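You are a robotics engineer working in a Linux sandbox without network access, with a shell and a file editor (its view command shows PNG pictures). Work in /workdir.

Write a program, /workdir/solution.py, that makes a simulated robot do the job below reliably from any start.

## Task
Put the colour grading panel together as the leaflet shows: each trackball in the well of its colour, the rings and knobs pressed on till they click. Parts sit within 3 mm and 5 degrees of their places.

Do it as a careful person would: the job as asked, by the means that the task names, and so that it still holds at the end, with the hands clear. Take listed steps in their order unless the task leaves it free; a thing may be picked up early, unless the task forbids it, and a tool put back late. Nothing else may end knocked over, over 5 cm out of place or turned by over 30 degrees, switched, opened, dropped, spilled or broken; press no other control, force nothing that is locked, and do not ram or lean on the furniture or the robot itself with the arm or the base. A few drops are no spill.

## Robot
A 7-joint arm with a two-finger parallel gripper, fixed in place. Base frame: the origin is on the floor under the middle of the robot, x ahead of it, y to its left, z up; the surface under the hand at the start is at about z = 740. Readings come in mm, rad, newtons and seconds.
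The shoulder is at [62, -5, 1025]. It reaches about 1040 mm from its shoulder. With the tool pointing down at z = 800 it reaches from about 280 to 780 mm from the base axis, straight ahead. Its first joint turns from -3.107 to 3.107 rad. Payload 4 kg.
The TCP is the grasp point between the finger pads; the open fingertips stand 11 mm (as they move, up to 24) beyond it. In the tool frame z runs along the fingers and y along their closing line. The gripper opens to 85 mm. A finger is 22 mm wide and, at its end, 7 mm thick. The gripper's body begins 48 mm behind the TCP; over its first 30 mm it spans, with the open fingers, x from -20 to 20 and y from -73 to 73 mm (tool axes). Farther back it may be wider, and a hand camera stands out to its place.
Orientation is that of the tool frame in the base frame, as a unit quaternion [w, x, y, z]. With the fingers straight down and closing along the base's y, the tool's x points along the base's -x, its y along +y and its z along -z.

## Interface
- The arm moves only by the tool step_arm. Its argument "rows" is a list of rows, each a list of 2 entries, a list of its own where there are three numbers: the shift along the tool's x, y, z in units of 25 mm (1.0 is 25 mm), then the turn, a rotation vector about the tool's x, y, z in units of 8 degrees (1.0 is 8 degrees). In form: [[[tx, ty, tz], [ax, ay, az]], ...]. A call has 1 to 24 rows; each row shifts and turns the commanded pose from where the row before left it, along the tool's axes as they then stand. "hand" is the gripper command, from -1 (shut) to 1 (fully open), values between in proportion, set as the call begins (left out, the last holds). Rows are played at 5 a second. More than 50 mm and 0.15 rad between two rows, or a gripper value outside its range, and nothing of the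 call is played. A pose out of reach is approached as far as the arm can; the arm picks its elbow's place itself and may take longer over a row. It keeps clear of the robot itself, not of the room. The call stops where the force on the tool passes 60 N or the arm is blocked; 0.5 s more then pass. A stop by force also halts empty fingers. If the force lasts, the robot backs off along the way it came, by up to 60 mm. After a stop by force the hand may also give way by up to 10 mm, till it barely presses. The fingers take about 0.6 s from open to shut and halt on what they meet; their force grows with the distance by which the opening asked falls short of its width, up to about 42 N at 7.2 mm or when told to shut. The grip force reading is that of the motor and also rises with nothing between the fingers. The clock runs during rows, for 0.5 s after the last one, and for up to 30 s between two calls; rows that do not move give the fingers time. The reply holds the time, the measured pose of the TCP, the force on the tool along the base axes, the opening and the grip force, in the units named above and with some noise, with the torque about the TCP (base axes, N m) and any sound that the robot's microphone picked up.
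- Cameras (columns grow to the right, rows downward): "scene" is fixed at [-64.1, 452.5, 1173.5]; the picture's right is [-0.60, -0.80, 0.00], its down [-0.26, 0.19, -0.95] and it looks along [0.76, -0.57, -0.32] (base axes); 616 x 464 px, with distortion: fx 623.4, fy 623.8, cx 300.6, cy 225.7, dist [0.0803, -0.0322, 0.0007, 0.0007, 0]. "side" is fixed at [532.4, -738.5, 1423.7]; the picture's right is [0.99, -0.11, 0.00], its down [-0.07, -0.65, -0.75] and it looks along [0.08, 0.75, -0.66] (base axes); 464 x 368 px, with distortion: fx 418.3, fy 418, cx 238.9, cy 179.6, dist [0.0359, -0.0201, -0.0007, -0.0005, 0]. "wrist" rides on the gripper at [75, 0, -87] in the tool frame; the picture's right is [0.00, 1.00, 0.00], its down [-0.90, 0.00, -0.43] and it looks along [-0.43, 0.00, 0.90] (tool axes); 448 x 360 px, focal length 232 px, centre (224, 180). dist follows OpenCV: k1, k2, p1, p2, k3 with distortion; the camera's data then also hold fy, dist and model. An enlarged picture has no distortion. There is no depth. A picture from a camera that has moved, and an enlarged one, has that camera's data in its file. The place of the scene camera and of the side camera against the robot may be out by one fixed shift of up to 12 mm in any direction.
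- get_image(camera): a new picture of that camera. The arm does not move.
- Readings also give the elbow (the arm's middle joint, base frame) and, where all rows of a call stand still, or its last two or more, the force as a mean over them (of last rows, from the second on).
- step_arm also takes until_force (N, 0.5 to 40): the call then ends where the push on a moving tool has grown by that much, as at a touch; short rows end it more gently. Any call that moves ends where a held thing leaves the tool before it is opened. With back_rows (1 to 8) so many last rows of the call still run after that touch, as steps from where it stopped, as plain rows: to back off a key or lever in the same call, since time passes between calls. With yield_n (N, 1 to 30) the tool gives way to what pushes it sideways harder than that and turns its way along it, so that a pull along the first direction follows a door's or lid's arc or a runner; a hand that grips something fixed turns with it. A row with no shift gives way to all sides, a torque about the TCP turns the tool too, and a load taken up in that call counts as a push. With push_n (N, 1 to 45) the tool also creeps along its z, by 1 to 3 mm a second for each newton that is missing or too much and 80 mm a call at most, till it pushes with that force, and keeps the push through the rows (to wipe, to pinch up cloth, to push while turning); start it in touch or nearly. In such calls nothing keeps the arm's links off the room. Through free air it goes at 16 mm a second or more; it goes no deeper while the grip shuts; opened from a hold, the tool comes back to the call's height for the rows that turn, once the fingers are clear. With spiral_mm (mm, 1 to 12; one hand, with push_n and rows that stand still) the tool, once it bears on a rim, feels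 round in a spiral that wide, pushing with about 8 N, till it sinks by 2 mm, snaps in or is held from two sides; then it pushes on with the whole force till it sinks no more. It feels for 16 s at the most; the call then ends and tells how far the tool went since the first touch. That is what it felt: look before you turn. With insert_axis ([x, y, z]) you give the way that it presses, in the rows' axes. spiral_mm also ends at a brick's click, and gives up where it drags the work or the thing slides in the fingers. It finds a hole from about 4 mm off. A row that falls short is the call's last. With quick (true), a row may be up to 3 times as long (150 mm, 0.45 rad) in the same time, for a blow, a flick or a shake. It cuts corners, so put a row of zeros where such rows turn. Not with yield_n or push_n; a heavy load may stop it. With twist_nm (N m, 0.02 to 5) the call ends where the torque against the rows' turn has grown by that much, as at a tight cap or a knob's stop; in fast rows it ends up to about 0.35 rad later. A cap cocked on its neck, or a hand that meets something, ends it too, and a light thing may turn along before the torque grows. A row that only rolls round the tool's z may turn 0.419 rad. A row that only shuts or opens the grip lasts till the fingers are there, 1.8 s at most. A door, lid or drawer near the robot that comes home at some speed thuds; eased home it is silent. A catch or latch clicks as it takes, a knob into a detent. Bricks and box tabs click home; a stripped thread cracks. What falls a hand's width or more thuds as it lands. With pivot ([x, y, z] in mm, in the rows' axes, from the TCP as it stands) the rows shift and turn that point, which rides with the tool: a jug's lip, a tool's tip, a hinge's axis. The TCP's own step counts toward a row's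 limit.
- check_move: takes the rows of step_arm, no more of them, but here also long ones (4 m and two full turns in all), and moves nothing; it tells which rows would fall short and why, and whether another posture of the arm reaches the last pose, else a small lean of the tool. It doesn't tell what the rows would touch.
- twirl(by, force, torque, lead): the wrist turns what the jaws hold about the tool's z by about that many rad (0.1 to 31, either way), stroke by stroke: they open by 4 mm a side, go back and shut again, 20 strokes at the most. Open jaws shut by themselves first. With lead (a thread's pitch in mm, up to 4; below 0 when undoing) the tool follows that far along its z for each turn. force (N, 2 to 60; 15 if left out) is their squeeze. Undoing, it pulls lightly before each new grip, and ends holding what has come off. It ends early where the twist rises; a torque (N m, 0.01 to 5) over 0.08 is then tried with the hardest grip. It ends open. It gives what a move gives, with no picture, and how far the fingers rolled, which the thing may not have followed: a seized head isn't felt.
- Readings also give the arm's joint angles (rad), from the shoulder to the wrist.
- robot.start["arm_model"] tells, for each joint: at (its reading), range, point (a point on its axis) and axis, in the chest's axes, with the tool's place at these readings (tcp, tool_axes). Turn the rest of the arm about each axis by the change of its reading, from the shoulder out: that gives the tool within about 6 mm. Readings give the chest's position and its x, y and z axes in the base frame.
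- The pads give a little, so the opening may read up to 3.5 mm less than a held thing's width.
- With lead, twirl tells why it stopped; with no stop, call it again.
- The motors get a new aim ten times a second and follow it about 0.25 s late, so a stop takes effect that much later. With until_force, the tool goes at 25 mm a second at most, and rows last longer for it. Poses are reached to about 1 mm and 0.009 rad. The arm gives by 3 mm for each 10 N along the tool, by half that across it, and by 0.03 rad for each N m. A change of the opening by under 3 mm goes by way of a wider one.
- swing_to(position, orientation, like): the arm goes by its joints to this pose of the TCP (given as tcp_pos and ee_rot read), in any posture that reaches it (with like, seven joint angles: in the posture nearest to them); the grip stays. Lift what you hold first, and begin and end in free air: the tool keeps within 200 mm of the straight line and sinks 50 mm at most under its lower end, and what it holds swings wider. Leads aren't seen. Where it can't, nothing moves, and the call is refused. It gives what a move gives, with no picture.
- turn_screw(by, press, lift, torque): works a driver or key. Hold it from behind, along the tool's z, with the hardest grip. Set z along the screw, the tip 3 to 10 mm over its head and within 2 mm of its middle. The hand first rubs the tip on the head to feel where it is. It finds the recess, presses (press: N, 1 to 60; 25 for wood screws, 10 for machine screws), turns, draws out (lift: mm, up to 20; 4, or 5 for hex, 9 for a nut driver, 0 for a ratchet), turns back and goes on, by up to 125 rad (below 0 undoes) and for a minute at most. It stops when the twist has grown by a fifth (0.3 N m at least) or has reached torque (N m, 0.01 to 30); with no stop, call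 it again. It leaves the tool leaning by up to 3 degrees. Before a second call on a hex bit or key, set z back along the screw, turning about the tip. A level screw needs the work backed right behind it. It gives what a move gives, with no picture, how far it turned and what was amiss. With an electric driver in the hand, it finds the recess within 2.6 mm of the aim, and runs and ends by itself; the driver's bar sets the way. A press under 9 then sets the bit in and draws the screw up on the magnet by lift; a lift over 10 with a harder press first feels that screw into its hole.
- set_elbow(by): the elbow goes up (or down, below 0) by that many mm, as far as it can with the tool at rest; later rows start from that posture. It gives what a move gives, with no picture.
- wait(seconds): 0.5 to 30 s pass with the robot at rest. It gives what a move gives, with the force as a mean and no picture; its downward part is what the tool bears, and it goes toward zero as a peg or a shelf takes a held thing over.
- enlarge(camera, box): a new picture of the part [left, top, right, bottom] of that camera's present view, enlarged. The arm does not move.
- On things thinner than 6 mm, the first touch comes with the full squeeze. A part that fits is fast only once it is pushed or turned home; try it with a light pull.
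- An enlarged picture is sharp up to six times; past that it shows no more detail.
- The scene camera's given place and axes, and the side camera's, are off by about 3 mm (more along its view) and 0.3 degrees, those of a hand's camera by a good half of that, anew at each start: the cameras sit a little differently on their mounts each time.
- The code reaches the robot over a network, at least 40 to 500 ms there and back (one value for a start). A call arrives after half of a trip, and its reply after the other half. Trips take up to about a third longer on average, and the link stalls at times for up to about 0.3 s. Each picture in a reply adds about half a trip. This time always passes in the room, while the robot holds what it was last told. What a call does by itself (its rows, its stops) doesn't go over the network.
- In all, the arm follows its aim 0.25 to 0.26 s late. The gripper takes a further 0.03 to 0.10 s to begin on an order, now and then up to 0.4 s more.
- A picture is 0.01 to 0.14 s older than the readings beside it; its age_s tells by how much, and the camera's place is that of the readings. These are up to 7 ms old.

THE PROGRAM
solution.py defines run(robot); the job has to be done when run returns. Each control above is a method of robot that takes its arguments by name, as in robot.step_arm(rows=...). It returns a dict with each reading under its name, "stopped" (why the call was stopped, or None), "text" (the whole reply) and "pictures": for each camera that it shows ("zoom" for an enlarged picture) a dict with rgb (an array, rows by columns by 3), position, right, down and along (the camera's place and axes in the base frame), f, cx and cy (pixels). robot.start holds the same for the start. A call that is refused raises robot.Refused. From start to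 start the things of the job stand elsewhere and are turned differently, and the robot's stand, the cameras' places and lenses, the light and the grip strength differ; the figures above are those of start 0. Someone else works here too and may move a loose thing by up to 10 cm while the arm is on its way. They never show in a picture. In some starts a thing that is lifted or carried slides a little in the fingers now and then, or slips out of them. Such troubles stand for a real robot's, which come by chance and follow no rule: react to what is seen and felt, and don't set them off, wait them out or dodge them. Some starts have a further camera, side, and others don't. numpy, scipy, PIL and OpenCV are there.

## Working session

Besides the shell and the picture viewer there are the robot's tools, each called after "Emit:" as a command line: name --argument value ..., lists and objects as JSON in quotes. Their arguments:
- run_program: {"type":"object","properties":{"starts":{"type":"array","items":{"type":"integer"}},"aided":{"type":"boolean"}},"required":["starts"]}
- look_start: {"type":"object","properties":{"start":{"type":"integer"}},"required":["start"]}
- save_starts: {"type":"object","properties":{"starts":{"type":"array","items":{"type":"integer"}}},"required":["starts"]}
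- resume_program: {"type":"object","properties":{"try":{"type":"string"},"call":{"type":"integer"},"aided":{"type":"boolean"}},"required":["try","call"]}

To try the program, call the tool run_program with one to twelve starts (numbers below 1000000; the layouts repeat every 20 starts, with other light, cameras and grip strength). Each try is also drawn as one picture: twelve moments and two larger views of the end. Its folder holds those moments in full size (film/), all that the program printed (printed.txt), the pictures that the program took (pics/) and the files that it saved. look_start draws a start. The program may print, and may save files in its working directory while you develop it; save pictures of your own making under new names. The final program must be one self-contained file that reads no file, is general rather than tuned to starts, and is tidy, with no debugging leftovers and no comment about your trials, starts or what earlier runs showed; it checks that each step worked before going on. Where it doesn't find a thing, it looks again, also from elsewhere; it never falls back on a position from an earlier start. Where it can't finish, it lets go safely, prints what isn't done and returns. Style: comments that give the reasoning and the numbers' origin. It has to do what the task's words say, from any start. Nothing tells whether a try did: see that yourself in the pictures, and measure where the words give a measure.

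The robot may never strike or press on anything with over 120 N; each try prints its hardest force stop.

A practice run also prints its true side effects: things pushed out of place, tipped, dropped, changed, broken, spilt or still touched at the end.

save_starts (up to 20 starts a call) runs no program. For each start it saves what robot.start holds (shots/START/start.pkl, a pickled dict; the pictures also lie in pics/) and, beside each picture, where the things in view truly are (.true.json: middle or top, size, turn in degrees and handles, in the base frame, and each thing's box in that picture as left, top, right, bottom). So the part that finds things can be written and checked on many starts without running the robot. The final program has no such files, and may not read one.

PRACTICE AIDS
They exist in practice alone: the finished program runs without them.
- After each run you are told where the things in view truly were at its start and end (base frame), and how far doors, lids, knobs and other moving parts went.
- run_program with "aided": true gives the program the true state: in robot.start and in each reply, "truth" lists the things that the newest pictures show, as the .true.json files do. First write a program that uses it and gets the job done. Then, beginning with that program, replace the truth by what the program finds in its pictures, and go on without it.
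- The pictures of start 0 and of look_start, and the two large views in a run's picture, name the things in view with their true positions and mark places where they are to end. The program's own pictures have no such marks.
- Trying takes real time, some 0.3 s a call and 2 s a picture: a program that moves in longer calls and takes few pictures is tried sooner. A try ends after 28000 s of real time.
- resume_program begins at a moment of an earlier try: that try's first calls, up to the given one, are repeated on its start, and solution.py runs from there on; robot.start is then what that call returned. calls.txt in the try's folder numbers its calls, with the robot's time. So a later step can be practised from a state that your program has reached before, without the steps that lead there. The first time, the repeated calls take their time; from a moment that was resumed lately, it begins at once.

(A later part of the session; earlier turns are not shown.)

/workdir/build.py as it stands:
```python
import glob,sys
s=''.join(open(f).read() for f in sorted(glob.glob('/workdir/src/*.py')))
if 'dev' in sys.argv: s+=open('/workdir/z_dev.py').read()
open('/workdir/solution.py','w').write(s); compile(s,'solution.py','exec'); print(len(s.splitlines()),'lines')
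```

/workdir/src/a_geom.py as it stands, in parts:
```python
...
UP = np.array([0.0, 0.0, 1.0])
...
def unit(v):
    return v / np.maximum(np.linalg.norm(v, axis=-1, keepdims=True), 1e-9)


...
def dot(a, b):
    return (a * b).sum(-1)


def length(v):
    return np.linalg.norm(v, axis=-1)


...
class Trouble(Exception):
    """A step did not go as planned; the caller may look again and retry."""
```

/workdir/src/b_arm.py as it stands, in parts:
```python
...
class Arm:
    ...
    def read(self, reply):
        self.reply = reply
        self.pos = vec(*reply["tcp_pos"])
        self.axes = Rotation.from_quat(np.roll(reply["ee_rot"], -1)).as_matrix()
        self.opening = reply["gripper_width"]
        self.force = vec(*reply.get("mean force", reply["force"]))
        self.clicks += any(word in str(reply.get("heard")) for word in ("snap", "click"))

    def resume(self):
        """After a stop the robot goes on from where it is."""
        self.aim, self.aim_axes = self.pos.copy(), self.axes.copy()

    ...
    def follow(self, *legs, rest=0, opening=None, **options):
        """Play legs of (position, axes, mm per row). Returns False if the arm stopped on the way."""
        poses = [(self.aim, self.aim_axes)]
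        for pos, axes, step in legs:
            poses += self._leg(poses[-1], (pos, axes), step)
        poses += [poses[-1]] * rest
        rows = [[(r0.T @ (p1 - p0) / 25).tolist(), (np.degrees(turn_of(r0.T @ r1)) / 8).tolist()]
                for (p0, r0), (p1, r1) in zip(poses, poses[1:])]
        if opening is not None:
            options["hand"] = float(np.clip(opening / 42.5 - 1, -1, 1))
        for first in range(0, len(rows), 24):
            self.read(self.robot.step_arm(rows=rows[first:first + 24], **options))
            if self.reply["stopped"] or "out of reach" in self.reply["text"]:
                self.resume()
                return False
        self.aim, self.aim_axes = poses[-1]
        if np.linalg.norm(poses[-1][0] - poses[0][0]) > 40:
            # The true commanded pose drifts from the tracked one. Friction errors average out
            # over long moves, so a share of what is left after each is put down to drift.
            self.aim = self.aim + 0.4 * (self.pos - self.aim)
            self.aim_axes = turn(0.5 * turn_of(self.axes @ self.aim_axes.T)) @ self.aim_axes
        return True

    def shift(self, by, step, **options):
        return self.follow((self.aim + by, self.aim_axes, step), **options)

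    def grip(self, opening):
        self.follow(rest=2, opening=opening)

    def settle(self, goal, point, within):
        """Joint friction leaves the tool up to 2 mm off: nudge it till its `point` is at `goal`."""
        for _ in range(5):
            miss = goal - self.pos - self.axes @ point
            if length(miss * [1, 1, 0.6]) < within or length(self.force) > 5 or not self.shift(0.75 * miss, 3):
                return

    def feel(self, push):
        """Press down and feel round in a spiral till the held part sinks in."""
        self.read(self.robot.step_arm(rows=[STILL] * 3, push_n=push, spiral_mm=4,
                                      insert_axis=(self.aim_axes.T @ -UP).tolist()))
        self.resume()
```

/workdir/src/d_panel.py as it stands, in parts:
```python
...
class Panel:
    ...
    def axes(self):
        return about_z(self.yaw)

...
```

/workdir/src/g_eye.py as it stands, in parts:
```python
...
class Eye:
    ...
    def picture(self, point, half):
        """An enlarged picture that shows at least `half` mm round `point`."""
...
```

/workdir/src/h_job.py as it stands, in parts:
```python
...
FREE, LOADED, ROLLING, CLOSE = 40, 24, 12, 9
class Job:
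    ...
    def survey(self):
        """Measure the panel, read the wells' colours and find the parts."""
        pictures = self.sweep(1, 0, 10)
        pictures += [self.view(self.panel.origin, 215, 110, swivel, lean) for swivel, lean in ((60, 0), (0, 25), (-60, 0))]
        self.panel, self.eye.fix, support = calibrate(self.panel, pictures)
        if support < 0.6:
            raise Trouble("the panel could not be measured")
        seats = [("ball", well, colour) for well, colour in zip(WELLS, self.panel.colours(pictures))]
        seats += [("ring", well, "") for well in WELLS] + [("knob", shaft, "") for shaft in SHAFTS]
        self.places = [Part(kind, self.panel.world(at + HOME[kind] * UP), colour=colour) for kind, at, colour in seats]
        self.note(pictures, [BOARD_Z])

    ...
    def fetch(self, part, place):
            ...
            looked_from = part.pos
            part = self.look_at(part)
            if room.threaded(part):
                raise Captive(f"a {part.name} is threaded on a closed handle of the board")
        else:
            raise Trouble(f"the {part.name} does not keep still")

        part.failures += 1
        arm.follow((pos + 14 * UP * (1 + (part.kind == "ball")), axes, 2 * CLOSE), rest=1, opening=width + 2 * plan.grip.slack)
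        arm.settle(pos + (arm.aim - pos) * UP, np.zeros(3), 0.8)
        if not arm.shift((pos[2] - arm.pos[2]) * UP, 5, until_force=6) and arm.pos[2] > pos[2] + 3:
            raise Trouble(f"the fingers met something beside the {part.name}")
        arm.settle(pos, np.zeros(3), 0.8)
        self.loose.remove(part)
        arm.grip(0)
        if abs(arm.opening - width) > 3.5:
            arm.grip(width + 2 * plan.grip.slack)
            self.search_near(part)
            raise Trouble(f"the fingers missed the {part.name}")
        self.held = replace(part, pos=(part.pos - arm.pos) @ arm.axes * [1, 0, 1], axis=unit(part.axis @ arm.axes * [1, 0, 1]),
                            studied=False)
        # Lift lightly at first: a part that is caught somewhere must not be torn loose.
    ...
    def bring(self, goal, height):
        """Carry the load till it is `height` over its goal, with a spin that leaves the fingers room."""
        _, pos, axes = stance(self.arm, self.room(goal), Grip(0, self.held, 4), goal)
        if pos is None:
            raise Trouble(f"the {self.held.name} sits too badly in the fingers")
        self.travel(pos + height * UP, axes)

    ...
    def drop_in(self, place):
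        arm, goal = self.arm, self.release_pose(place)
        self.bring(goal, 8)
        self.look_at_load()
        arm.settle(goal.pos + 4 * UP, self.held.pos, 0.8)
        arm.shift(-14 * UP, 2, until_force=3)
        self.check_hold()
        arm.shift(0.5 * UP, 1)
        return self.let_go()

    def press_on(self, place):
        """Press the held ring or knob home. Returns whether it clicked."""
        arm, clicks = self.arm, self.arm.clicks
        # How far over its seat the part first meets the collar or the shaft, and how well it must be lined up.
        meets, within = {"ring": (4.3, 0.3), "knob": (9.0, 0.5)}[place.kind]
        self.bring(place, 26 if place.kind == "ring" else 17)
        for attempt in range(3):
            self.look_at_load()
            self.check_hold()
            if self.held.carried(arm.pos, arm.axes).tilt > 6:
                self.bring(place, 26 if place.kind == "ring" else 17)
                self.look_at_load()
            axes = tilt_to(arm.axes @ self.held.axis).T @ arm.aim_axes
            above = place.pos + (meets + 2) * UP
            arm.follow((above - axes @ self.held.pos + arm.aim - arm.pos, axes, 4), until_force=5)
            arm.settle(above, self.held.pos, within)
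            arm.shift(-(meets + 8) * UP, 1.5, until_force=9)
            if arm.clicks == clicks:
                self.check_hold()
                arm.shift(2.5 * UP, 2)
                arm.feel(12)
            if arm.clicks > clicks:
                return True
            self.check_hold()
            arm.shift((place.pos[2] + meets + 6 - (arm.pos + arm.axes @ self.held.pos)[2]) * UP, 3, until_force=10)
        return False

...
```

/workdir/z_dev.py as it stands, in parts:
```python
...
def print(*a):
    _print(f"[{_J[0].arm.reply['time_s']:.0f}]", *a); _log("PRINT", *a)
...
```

View /workdir/runs/012_start7/film.png

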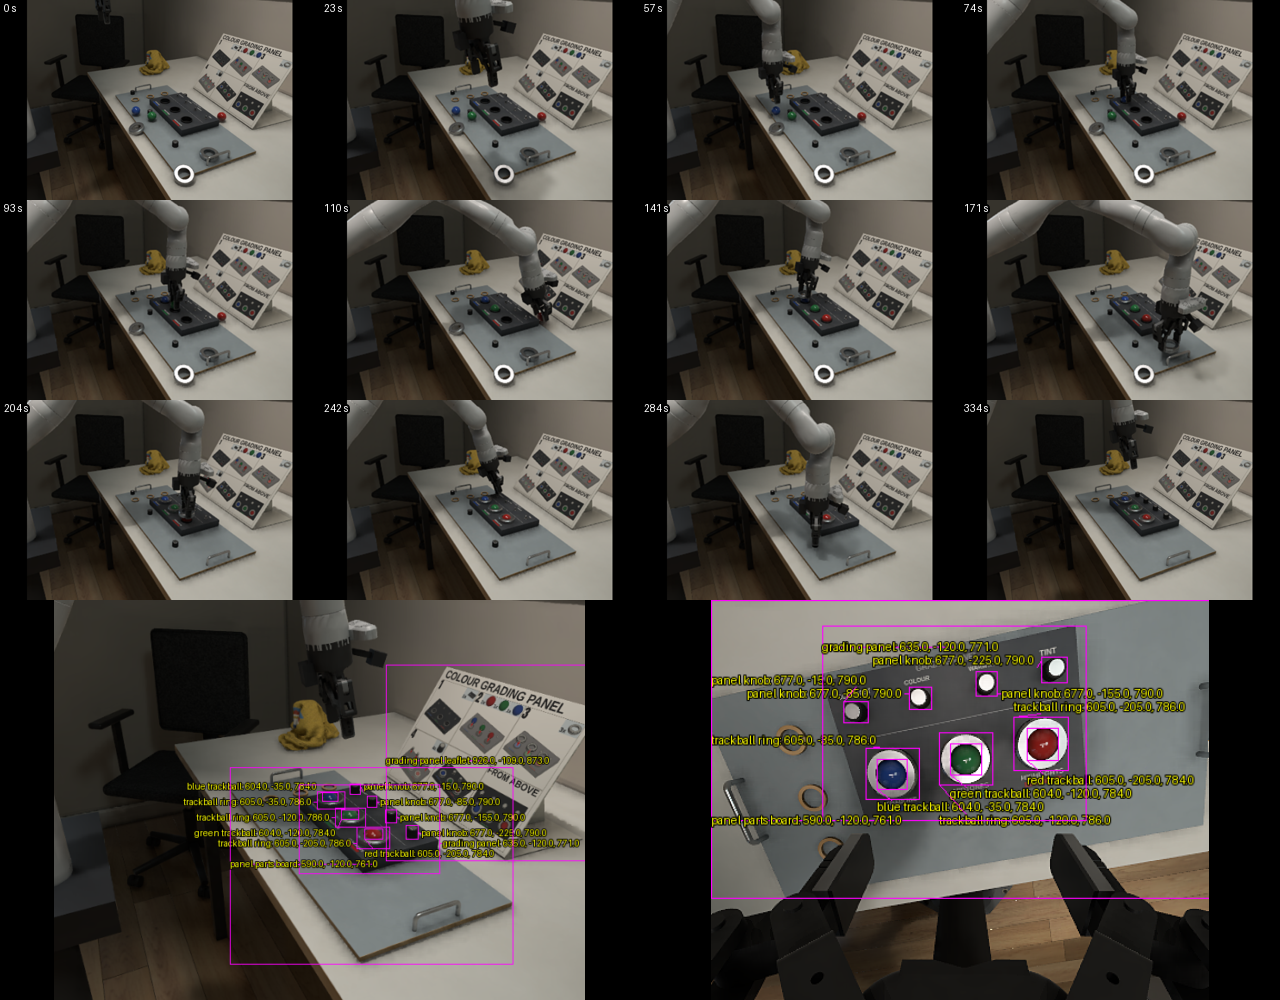

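```bash
cd /workdir && cut -c1-230 runs/012_start7/log.txt | sed -n '1,4p;24,52p;88,150p;196,225p'
```

```text
  #1 t8 swing 0  [ 541.3  104.5 1160.5] y13 l10 F[-0.1 -0.1  0.6] w85.5  
  #2 pic 0
spot (np.float32(0.9682616), Panel(origin=array([ 637.1, -114. ,  779. ]), yaw=0))
  #3 t16 step_ 8 {'hand': 1.0} [-51.9  13.4 228. ] y-11 l10 F[0.5 0.1 0.3] w85.5  
loose blue ball[-165.2   81.   -10. ] t0 h0 s0.68; green ball[-124.5   13.2  -10. ] t0 h0 s0.73; red ball[127.5 -92.6 -21. ] t0 h0 s0.70; ring[ -55.2 -257.1  -21.2] t0 h-168 s0.88; ring[-169.3 -296.5  -23.6] t18 h-119 s0.86; ring[
panel Panel(origin=array([ 634.3, -118.9,  778.7]), yaw=np.float64(0.031328397809564854)) fix [-1.1  2.7 -0.7] [ 0.   0.  -0.1]
===== fit blue ball[-30.  85.   5.] t0 h0 s0.00
plan 0.0 held[ 0.   0.  14.6] lean0.0 roll0.0 s0.00 slack 7 slide [0. 0. 0.] pick [-165.2   81.     4.6] goal blue ball[-30.   85.   16.5] t0 h0 s0.00 0.1s
  #23 t57 step_ 10 {'hand': 0.18} [-166.7   80.4   56.5] y0 l0 F[ 0.  -0.7 -0.6] w49.8  
look_at blue ball[-165.2   81.   -10. ] t0 h0 s0.68
  #24 pic 11
 -> blue ball[-164.9   80.   -10. ] t0 h0 s0.75
plan 0.0 held[ 0.   0.  14.6] lean0.0 roll0.0 s0.00 slack 7 slide [0. 0. 0.] pick [-164.9   80.     4.6] goal blue ball[-30.   85.   16.5] t0 h0 s0.00 0.1s
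  #25 t59 step_ 3 {'hand': 0.18} [-165.1   80.6   32.2] y0 l0 F[ 0.1  1.7 -0.3] w49.8  
  #26 t60 step_ 6 {'until_force': 6} [-162.9   79.7    5. ] y0 l0 F[-0.4 -0.4  1.3] w49.8  
  #27 t61 step_ 1  [-164.3   80.1    4.5] y0 l0 F[-0.3 -0.5  0.1] w49.8  
  #28 t63 step_ 2 {'hand': -1.0} [-164.5   80.1    4.6] y0 l0 F[ 0.2 -0.1  0.5] w35.7  
  #29 t64 step_ 2 {'until_force': 12} [-165.1   80.7   10.2] y0 l0 F[-0.3  0.3  0.2] w35.7  
drop_in
  #30 t69 step_ 20  [-30.6  85.2  38.7] y0 l0 F[-0.6  0.2 -0.7] w35.7  
load held[-0.4  0.  14.6] lean0.1 roll-0.0 s0.75
  #31 pic 12
 -> held[-1.1 -1.  16.4] lean1.9 roll-4.0 s0.70
  #32 t70 step_ 1  [-29.1  83.4  37.7] y0 l0 F[ 0.6 -0.1 -0.3] w35.7  
  #33 t72 step_ 7 {'until_force': 3} [-27.5  83.9  28.7] y0 l0 F[-0.1 -0.3  0.3] w35.7  stopped in row 7: the force on the tool changed by as much as was asked; the commanded pose now lies on the row's line, as far along as the to
  #34 t73 step_ 1  [-27.4  83.9  28.7] y0 l0 F[-1.  -0.2  0. ] w35.7  
let_go
  #35 t74 step_ 2 {'hand': 0.06} [-27.4  83.9  28.8] y0 l0 F[0.3 0.2 0.3] w45.6  
  #36 t76 step_ 5  [-27.5  83.8  56.6] y0 l0 F[-0.3  0.2  0.5] w45.6  
  #37 pic 13
is_home True
===== fit green ball[-30.  -0.   5.] t0 h0 s0.00
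plan 0.1 held[ 0.   0.  14.6] lean0.0 roll0.0 s0.00 slack 7 slide [0. 0. 0.] pick [-124.5   13.2    4.6] goal green ball[-30.   -0.   16.5] t0 h0 s0.00 0.1s
plan 2.5 held[ 0.   0.  17.1] lean20.0 roll0.0 s0.00 slack 7 slide [0. 0. 0.] pick [122.3 -91.9  -4.9] goal red ball[-30.  -85.   16.5] t0 h0 s0.00 1.0s
  #61 t107 step_ 4 {'hand': 0.18} [123.3 -92.1  22.9] y-0 l20 F[-0.5  0.6 -0.8] w50.4  
  #62 t108 step_ 1  [122.4 -91.6  23.1] y-0 l20 F[ 1.2 -0.8  0.3] w50.4  
  #63 t110 step_ 6 {'until_force': 6} [121.  -92.8  -6. ] y-0 l20 F[-0.1  0.5 -0.7] w50.4  
  #64 t110 step_ 1  [122.6 -91.9  -4.8] y-0 l20 F[-0.3 -0.2  0.8] w50.4  
  #65 t112 step_ 2 {'hand': -1.0} [122.3 -92.6  -4.4] y-0 l20 F[-0.5 -0.3 -0.3] w35.9  
  #66 t113 step_ 2 {'until_force': 12} [121.8 -92.1   0.4] y-0 l20 F[-0.3 -0.8  0.2] w35.9  
drop_in
  #67 t118 step_ 22  [-35.  -81.9  40.2] y-40 l20 F[ 0.6  0.8 -0.7] w35.9  
load held[-0.2 -0.  17.6] lean20.0 roll-0.0 s0.88
  #68 pic 18
 -> held[-0.7 -0.3 17.2] lean17.2 roll-1.0 s0.85
  #69 t119 step_ 1  [-32.9 -82.5  37.4] y-40 l20 F[-0.2  0.  -0.8] w35.9  
  #70 t120 step_ 1  [-34.1 -82.1  37. ] y-40 l20 F[-0.1  0.8 -0.6] w35.9  
  #71 t122 step_ 7 {'until_force': 3} [-35.2 -81.7  30.7] y-40 l20 F[-0.2 -0.2  0.5] w35.9  stopped in row 6: the force on the tool changed by as much as was asked; the commanded pose now lies on the row's line, as far along as th
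  #72 t123 step_ 1  [-35.2 -81.7  30.7] y-40 l20 F[-0.1  0.   0.3] w35.9  
let_go
  #73 t124 step_ 2 {'hand': 0.06} [-35.7 -82.5  30.8] y-40 l20 F[ 0.2 -1.   0.2] w44.5  
  #74 t125 step_ 5  [-34.9 -81.5  59.1] y-40 l20 F[-0.3  0.7  0. ] w44.5  
  #75 pic 19
is_home True
===== fit ring[-30.  85.   7.] t0 h0 s0.00
plan 0.8 held[-3.   0.  15.6] lean0.0 roll0.0 s0.00 slack 7 slide [0. 0. 0.] pick [-202.1  -20.   -10.3] goal ring[-30.  85.   7.] t0 h0 s0.00 0.4s
  #76 t128 step_ 7 {'hand': 0.69} [-200.5  -20.4   61.4] y-9 l13 F[ 0.6 -0.4  0.2] w72.0  
look_at ring[-202.   -17.7  -26. ] t13 h-150 s0.71
  #77 pic 20
 -> ring[-201.3  -17.7  -24.9] t15 h-180 s0.75
plan 0.9 held[ 6.   0.  15.6] lean-10.0 roll0.0 s0.00 slack 7 slide [0. 0. 0.] pick [-208.   -15.7   -9.7] goal ring[-30.  85.   7.] t0 h0 s0.00 0.5s
  #78 t131 step_ 6 {'hand': 0.69} [-207.4  -16.7   59.9] y-39 l10 F[ 0.2  0.  -0.4] w72.0  
  #79 t133 step_ 5 {'hand': 0.69} [-208.   -17.     4.3] y-39 l10 F[ 0.5 -0.7  0.6] w72.0  
  #80 t134 step_ 1  [-208.4  -15.2    4.6] y-39 l10 F[ 0.3  0.  -0.7] w72.0  
  #81 t135 step_ 3 {'until_force': 6} [-208.2  -15.6  -10.1] y-39 l10 F[-0.3  0.2  0.1] w72.0  
  #82 t136 step_ 2 {'hand': -1.0} [-208.3  -15.7  -10. ] y-39 l10 F[-0.3 -0.5 -1. ] w58.3  
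  #83 t137 step_ 2 {'until_force': 12} [-207.6  -15.9   -3.1] y-39 l10 F[ 1.4 -0.2 -0.6] w58.3  
press_on
  #84 t141 step_ 16  [-33.2  84.8  49.9] y0 l10 F[-0.2  1.  -1.2] w58.3  
load held[ 6.3 -0.  15.3] lean-10.0 roll-0.0 s0.75
  #85 pic 21
 -> held[ 6.9 -0.9 15.3] lean-9.5 roll0.4 s0.67
  #86 t144 step_ 6 {'until_force': 5} [-33.7  84.6  28.4] y0 l10 F[-0.5  0.1 -0.3] w58.3  
  #87 t145 step_ 1  [-34.8  83.9  29.3] y-0 l10 F[-0.5 -0.2 -0.1] w58.3  
  #88 t146 step_ 1  [-34.4  84.6  29.4] y-0 l10 F[-0.3  0.6  0. ] w58.3  
  #89 t146 step_ 1  [-34.6  84.1  29.7] y0 l10 F[-0.7 -0.1 -0.1] w58.3  
  #90 t147 step_ 1  [-34.5  84.2  29.7] y0 l10 F[ 0.2  0.  -0.7] w58.3  
  #91 t148 step_ 1  [-34.6  84.2  29.7] y0 l10 F[-0.5  0.2  0.2] w58.3  
  #92 t150 step_ 9 {'until_force': 9} [-33.5  83.8  27.8] y0 l10 F[ 0.5  0.  -0.3] w58.3  stopped in row 7: the force on the tool changed by as much as was asked; the commanded pose now lies on the row's line, as far along as the 
  #93 t151 step_ 2  [-33.4  83.6  31.3] y0 l10 F[ 0.2 -0.5  0.1] w58.3  
  #94 t153 step_ 3 {'push_n': 12, 'spiral_mm': 4} [-33.7  84.3  23.5] y-0 l10 F[ 0.  -0.4 -0.2] w58.3 snap time_s: 153.2 tcp_pos: [600.5, -34.6, 802.2] ee_rot: [0.004, 0.996, -0.001, -0.085] force: [0.0, -0.4, -0.2] mean force: [-
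  #95 t154 step_ 1  [-33.7  84.3  23.5] y-0 l10 F[-0.6  0.1 -5.1] w58.3  
let_go
  #96 t156 step_ 2 {'hand': 0.58} [-33.6  84.3  23.6] y-0 l10 F[-0.2 -0.3  0. ] w66.9  
  #97 t157 step_ 5  [-33.3  83.5  59.4] y-0 l10 F[ 0.1 -0.6 -0.4] w66.9  
  #98 pic 22
is_home True
===== fit ring[-30.  -0.   7.] t0 h0 s0.00
plan 0.2 held[ 0.   0.  15.6] lean0.0 roll0.0 s0.00 slack 7 slide [4.5 7.8 0. ] pick [ -55.2 -257.1   -5.7] goal ring[-30.  -0.   7.] t0 h0 s0.00 0.9s
  #99 t162 step_ 13 {'hand': 0.69} [ -53.8 -258.1   61.2] y-80 l0 F[ 0.3 -0.4  0.4] w71.6  
look_at ring[ -55.2 -257.1  -21.2] t0 h-168 s0.88
  #100 pic 23
 -> ring[ -54.9 -257.   -21.2] t0 h-69 s0.76
plan 0.2 held[ 0.   0.  15.6] lean0.0 roll0.0 s0.00 slack 7 slide [4.5 7.8 0. ] pick [ -54.9 -257.    -5.7] goal ring[-30.  -0.   7.] t0 h0 s0.00 0.8s
  #101 t164 step_ 4 {'hand': 0.69} [ -54.4 -255.3    6.4] y-80 l0 F[-0.3  0.9 -1.3] w71.6  
  #102 t165 step_ 1  [ -54.9 -256.5    7.8] y-80 l0 F[-0.8  0.2  0.4] w71.8  
  #135 t211 step_ 1  [-30.5 -84.6  29. ] y-20 l2 F[ 0.   0.5 -1. ] w57.6  
  #136 t213 step_ 9 {'until_force': 9} [-30.7 -84.6  26.7] y-20 l2 F[ 1.4 -0.2  0.3] w57.6  stopped in row 6: the force on the tool changed by as much as was asked; the commanded pose now lies on the row's line, as far along as th
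  #137 t214 step_ 2  [-30.  -85.7  28.9] y-20 l2 F[-0.4  0.5 -0.5] w57.6  
  #138 t216 step_ 3 {'push_n': 12, 'spiral_mm': 4} [-30.1 -85.8  22.1] y-20 l2 F[-0.8 -0.2  0.2] w57.6 snap time_s: 215.8 tcp_pos: [604.2, -204.7, 800.8] ee_rot: [-0.012, 0.985, -0.173, -0.01] force: [-0.8, -0.2, 0.2] mean force: 
  #139 t217 step_ 1  [-30.1 -85.8  22.1] y-20 l2 F[ 0.6 -0.1 -1.7] w57.6  
let_go
  #140 t218 step_ 2 {'hand': 0.58} [-30.1 -86.   23.3] y-20 l2 F[ 0.5  0.2 -1. ] w67.6  
  #141 t220 step_ 5  [-29.6 -85.8  58. ] y-20 l2 F[ 0.7 -0.3  0.1] w67.6  
  #142 pic 28
is_home True
===== fit knob[ 42.  105.   11.5] t0 h0 s0.00
plan 1.4 held[-6.   0.  20.9] lean20.0 roll0.0 s0.00 slack 7 slide [0. 0. 0.] pick [109.4 150.9  -8.8] goal knob[ 42.  105.   11.5] t0 h0 s0.00 1.9s
  #143 t224 step_ 8 {'hand': -0.19} [105.5 148.8  57.2] y-0 l20 F[ 0.6 -0.6 -0.2] w34.5  
look_at knob[110.9 150.9 -30.5] t0 h-131 s0.91
  #144 pic 29
 -> knob[111.5 150.9 -30.5] t0 h15 s0.90
plan 1.4 held[-6.   0.  20.9] lean20.0 roll0.0 s0.00 slack 7 slide [0. 0. 0.] pick [110.  150.9  -8.8] goal knob[ 42.  105.   11.5] t0 h0 s0.00 1.8s
  #145 t229 step_ 4 {'hand': -0.19} [109.2 151.1   4.3] y-0 l20 F[0.  0.5 0.9] w34.5  
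  #146 t230 step_ 1  [110.1 151.5   4.5] y-0 l20 F[0.4 0.2 0.7] w34.5  
  #147 t231 step_ 3 {'until_force': 6} [112.4 151.1  -8. ] y-0 l20 F[0.2 0.4 0.7] w34.5  
  #148 t232 step_ 1  [111.  151.7  -7.5] y-0 l20 F[0.4 0.1 0.3] w34.5  
  #149 t233 step_ 1  [109.7 151.2  -8.4] y-0 l20 F[-0.2 -0.2  1.5] w34.5  
  #150 t234 step_ 2 {'hand': -1.0} [109.7 151.2  -8.3] y0 l20 F[-0.5  0.1 -0.2] w20.3  
  #151 t235 step_ 2 {'until_force': 12} [109.2 150.8  -2.7] y0 l20 F[ 0.2 -0.6  0.5] w20.3  
press_on
  #152 t238 step_ 11  [ 43.1 106.   51.5] y0 l20 F[-0.4  0.  -0.6] w20.3  
load held[-5.9  0.  21.5] lean20.0 roll0.0 s0.90
  #153 pic 30
 -> held[-7.1 -0.6 22.4] lean19.5 roll0.2 s0.83
  #154 t239 step_ 2 {'until_force': 5} [ 41.6 105.4  45.1] y0 l19 F[-0.4 -0.3 -0.3] w20.3  
```

```bash
cd /workdir && grep -h -o "stopped in row.*" runs/012_start*/log.txt | sed 's/row [0-9]*/row N/' | sort | uniq -c; grep -h "spiral" runs/012_start*/log.txt | wc -l; for k in 1 7; do grep -A1 -E "^load|push_n|'until_force': 9" runs/012_start$k/log.txt | grep -v -E "pic|^--" | grep -E "^load|push_n|: 9" | cut -c1-125; grep -E "^ -> held" runs/012_start$k/log.txt; done; tail -5 runs/012_start7/calls.txt | cut -c1-300
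```

```text
     17 stopped in row N: the force on the tool changed by as much as was asked; the commanded pose now lies on the row's line, as far along as the tool got
3
load held[ 0.3 -0.  14.9] lean0.2 roll0.0 s0.80
load held[ 0.2  0.  15. ] lean-0.0 roll-0.0 s0.83
load held[-2.6  0.  14.5] lean9.8 roll-0.0 s0.71
load held[-0.1  0.  15.1] lean0.1 roll-0.0 s0.84
  #86 t157 step_ 9 {'until_force': 9} [-29.2  86.8  22.2] y10 l0 F[ 0.1  0.  -0.3] w58.0 snap stopped in row 7: the force on 
load held[ 0.1  0.  15.5] lean-0.0 roll-0.0 s0.83
  #107 t187 step_ 9 {'until_force': 9} [-29.5   1.4  22.7] y0 l1 F[ 0.4 -0.3  1.2] w57.7 snap stopped in row 9: the force on 
load held[ 0.1 -0.  16.7] lean-0.0 roll-0.0 s0.79
  #126 t214 step_ 9 {'until_force': 9} [-30.3 -85.   28. ] y-0 l0 F[ 0.3  0.2 -0.6] w57.0  stopped in row 7: the force on the
  #128 t219 step_ 3 {'push_n': 12, 'spiral_mm': 4} [-30.1 -83.5  22.9] y1 l0 F[ 0.5 -0.9  1.1] w57.0 snap time_s: 218.8 tcp_p
load held[-5.8 -0.  20.4] lean20.0 roll0.0 s0.77
  #145 t246 step_ 12 {'until_force': 9} [ 40.9 106.4  32.3] y10 l19 F[-0.1  0.7  0. ] w20.6 snap stopped in row 12: the force
load held[ 0.3  0.  19.9] lean-0.0 roll0.0 s0.86
  #164 t274 step_ 12 {'until_force': 9} [42.3 36.2 31.1] y10 l1 F[-2.6 -1.7  7.4] w19.9 snap 
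load held[ 0.3 -0.  19.7] lean-0.1 roll0.0 s0.84
  #180 t300 step_ 12 {'until_force': 9} [ 42.6 -34.   30.5] y0 l1 F[-0.9  1.6  8.1] w19.8 snap 
load held[-0.4  0.  18.9] lean-0.1 roll-0.0 s0.84
  #200 t330 step_ 12 {'until_force': 9} [  43.1 -104.1   29.8] y-10 l1 F[-1.  -0.3 -0.4] w20.1 snap stopped in row 12: the fo
 -> held[ 0.3  1.3 17.1] lean38.9 roll-2.1 s0.74
 -> held[-0.2  1.  17.1] lean-1.2 roll-0.3 s0.73
 -> held[-3.5  0.9 17.5] lean11.9 roll-1.2 s0.73
 -> held[-0.6  1.5 14.8] lean-0.2 roll-0.2 s0.71
 -> held[-0.2  1.2 15.4] lean-0.4 roll-0.3 s0.66
 -> held[ 0.3  1.3 16.8] lean-0.4 roll-0.1 s0.71
 -> held[-6.8  1.3 21.4] lean18.6 roll0.2 s0.75
 -> held[-0.2  1.5 20.1] lean-0.7 roll-0.9 s0.73
 -> held[ 0.   0.8 18.7] lean-0.8 roll-0.7 s0.68
 -> held[-0.8  0.9 19.2] lean-0.9 roll-0.5 s0.71
load held[-0.4  0.  14.6] lean0.1 roll-0.0 s0.75
load held[ 0.3 -0.  14.6] lean0.1 roll0.0 s0.71
load held[-0.2 -0.  17.6] lean20.0 roll-0.0 s0.88
load held[ 6.3 -0.  15.3] lean-10.0 roll-0.0 s0.75
  #92 t150 step_ 9 {'until_force': 9} [-33.5  83.8  27.8] y0 l10 F[ 0.5  0.  -0.3] w58.3  stopped in row 7: the force on the 
  #94 t153 step_ 3 {'push_n': 12, 'spiral_mm': 4} [-33.7  84.3  23.5] y-0 l10 F[ 0.  -0.4 -0.2] w58.3 snap time_s: 153.2 tcp_
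load held[ 0.1  0.  14.5] lean0.1 roll0.0 s0.76
  #115 t184 step_ 9 {'until_force': 9} [-29.7  -0.9  24.7] y-10 l0 F[-0.7  0.  -0.8] w56.7 snap stopped in row 9: the force o
load held[ 0.5 -0.  15.3] lean-0.3 roll0.0 s0.73
  #136 t213 step_ 9 {'until_force': 9} [-30.7 -84.6  26.7] y-20 l2 F[ 1.4 -0.2  0.3] w57.6  stopped in row 6: the force on th
  #138 t216 step_ 3 {'push_n': 12, 'spiral_mm': 4} [-30.1 -85.8  22.1] y-20 l2 F[-0.8 -0.2  0.2] w57.6 snap time_s: 215.8 tcp
load held[-5.9  0.  21.5] lean20.0 roll0.0 s0.90
  #160 t247 step_ 12 {'until_force': 9} [ 40.8 104.4  33.2] y0 l20 F[-2.2 -1.3  6.6] w20.3 snap 
load held[ 0.4 -0.  19.7] lean-0.2 roll0.0 s0.95
  #180 t272 step_ 12 {'until_force': 9} [41.8 34.3 30.8] y-10 l0 F[ 0.3 -0.4  0.2] w20.2 snap stopped in row 12: the force on
load held[-0.4 -0.  18.8] lean0.0 roll0.0 s0.95
  #200 t300 step_ 12 {'until_force': 9} [ 41.3 -35.2  29.7] y-10 l2 F[-0.5 -0.4  1.1] w20.1 snap stopped in row 12: the force
load held[ 0.4 -0.  20.3] lean-0.1 roll0.0 s0.95
  #220 t328 step_ 12 {'until_force': 9} [  42.9 -105.6   31.5] y-20 l1 F[-0.5  0.   0.2] w20.3 snap stopped in row 10: the fo
 -> held[-1.1 -1.  16.4] lean1.9 roll-4.0 s0.70
 -> held[-0.7 -1.  17. ] lean1.4 roll-5.3 s0.64
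 -> held[-0.7 -0.3 17.2] lean17.2 roll-1.0 s0.85
 -> held[ 6.9 -0.9 15.3] lean-9.5 roll0.4 s0.67
 -> held[-0.3 -0.5 16.6] lean-0.4 roll-0.7 s0.73
 -> held[ 0.2 -0.4 15. ] lean-1.4 roll-1.3 s0.72
 -> held[-7.1 -0.6 22.4] lean19.5 roll0.2 s0.83
 -> held[-0.  -0.5 19.2] lean0.1 roll-0.3 s0.67
 -> held[-1.  -0.6 19.2] lean1.4 roll1.2 s0.71
 -> held[-0.2 -0.6 19.6] lean-1.0 roll0.3 s0.69
222 329.6 s step_arm
223 331.1 s step_arm
224 331.2 s enlarge
225 333.3 s step_arm
226 333.5 s enlarge
```

```bash
cd /workdir && python - <<'E'
s=open('src/b_arm.py').read()
s=s.replace('''            if self.reply["stopped"] or "out of reach" in self.reply["text"]:
                self.resume()
                return False
''','''            if self.reply["stopped"] or "out of reach" in self.reply["text"]:
                self.resume()
                if "on the row's line" in str(self.reply["stopped"]):
                    (start, _), (end, self.aim_axes) = poses[0], poses[-1]
                    self.aim = start + unit(end - start) * dot(self.pos - start, unit(end - start))
                return False
''')
a=s.index("    def settle("); b=s.index("    def feel(")
s=s[:a]+'''    def lower(self, goal, point, heights, force):
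        """Bring the tool's `point` down over `goal`, height by height. Returns False at a touch.

        Joint friction holds the tool up to 2 mm to one side, and to the same side for as long as it
        keeps sinking. So each stage takes out what the one before has left.
        """
        for height in heights:
            miss = goal + height * UP - self.pos - self.axes @ point
            if not self.shift(miss * [0.8, 0.8, 1], 5 if height >= 0 else 1.5, until_force=force):
                return False
        return True

    def settle(self, goal):
        """Nudge the TCP to within 0.8 mm of `goal`, unless something is in the way."""
        for _ in range(3):
            if length(goal - self.pos) < 0.8 or not self.shift(0.75 * (goal - self.pos), 3, until_force=4):
                return

'''+s[b:]
open('src/b_arm.py','w').write(s)

s=open('src/h_job.py').read()
s=s.replace('''        arm.follow((pos + 14 * UP * (1 + (part.kind == "ball")), axes, 2 * CLOSE), rest=1, opening=width + 2 * plan.grip.slack)
        arm.settle(pos + (arm.aim - pos) * UP, np.zeros(3), 0.8)
        if not arm.shift((pos[2] - arm.pos[2]) * UP, 5, until_force=6) and arm.pos[2] > pos[2] + 3:
            raise Trouble(f"the fingers met something beside the {part.name}")
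        arm.settle(pos, np.zeros(3), 0.8)
''','''        arm.follow((pos + 42 * UP, axes, 2 * CLOSE), opening=width + 2 * plan.grip.slack)
        if not arm.lower(pos, np.zeros(3), (30, 16, 0), 6) and arm.pos[2] > pos[2] + 3:
            raise Trouble(f"the fingers met something beside the {part.name}")
        arm.settle(pos)
''')
s=s.replace('''        arm.settle(goal.pos + 4 * UP, self.held.pos, 0.8)
        arm.shift(-14 * UP, 2, until_force=3)
''','''        arm.lower(goal.pos, self.held.pos, (2, -10), 3)
''')
s=s.replace('''        # How far over its seat the part first meets the collar or the shaft, and how well it must be lined up.
        meets, within = {"ring": (4.3, 0.3), "knob": (9.0, 0.5)}[place.kind]
        self.bring(place, 26 if place.kind == "ring" else 17)''','''        # How far over its seat the part first meets the collar or the shaft.
        meets = {"ring": 4.3, "knob": 9.0}[place.kind]
        self.bring(place, 26)''')
s=s.replace("self.bring(place, 26 if place.kind == \"ring\" else 17)","self.bring(place, 26)")
s=s.replace('''            above = place.pos + (meets + 2) * UP
            arm.follow((above - axes @ self.held.pos + arm.aim - arm.pos, axes, 4), until_force=5)
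            arm.settle(above, self.held.pos, within)
            arm.shift(-(meets + 8) * UP, 1.5, until_force=9)
''','''            arm.follow((place.pos + (meets + 11) * UP - axes @ self.held.pos, axes, 5), until_force=6)
            arm.lower(place.pos, self.held.pos, (meets + 6, meets + 2, -6), 9)
''').replace("(place.pos[2] + meets + 6 - (arm.pos","(place.pos[2] + meets + 14 - (arm.pos")
s=s.replace('''        seats = [("ball", well''','''        self.arm.follow(rest=3, opening=30)
        self.eye.picture(self.arm.pos + 10 * self.arm.axes[:, 2], 28)
        seats = [("ball", well''')
open('src/h_job.py','w').write(s)
E
python build.py dev
cat > rep.py <<'E'
import sys,glob,re
for d in sorted(glob.glob(f'runs/{sys.argv[1]}_start*'),key=lambda d:int(d.split('start')[1])):
    L=open(d+'/log.txt').read()
    print(d,'t',re.findall(r' t(\d+) s',L)[-1],'snaps',L.count(' snap'),'spirals',L.count('spiral_mm'),'staged',L.count('set_down'),'reach',L.count('out of reach'),'|',' / '.join(l[6:] for l in L.splitlines() if l.startswith('PRINT'))[:400],'TRACEBACK' if 'Traceback' in L else '')
E
```

```text
1363 lines
```

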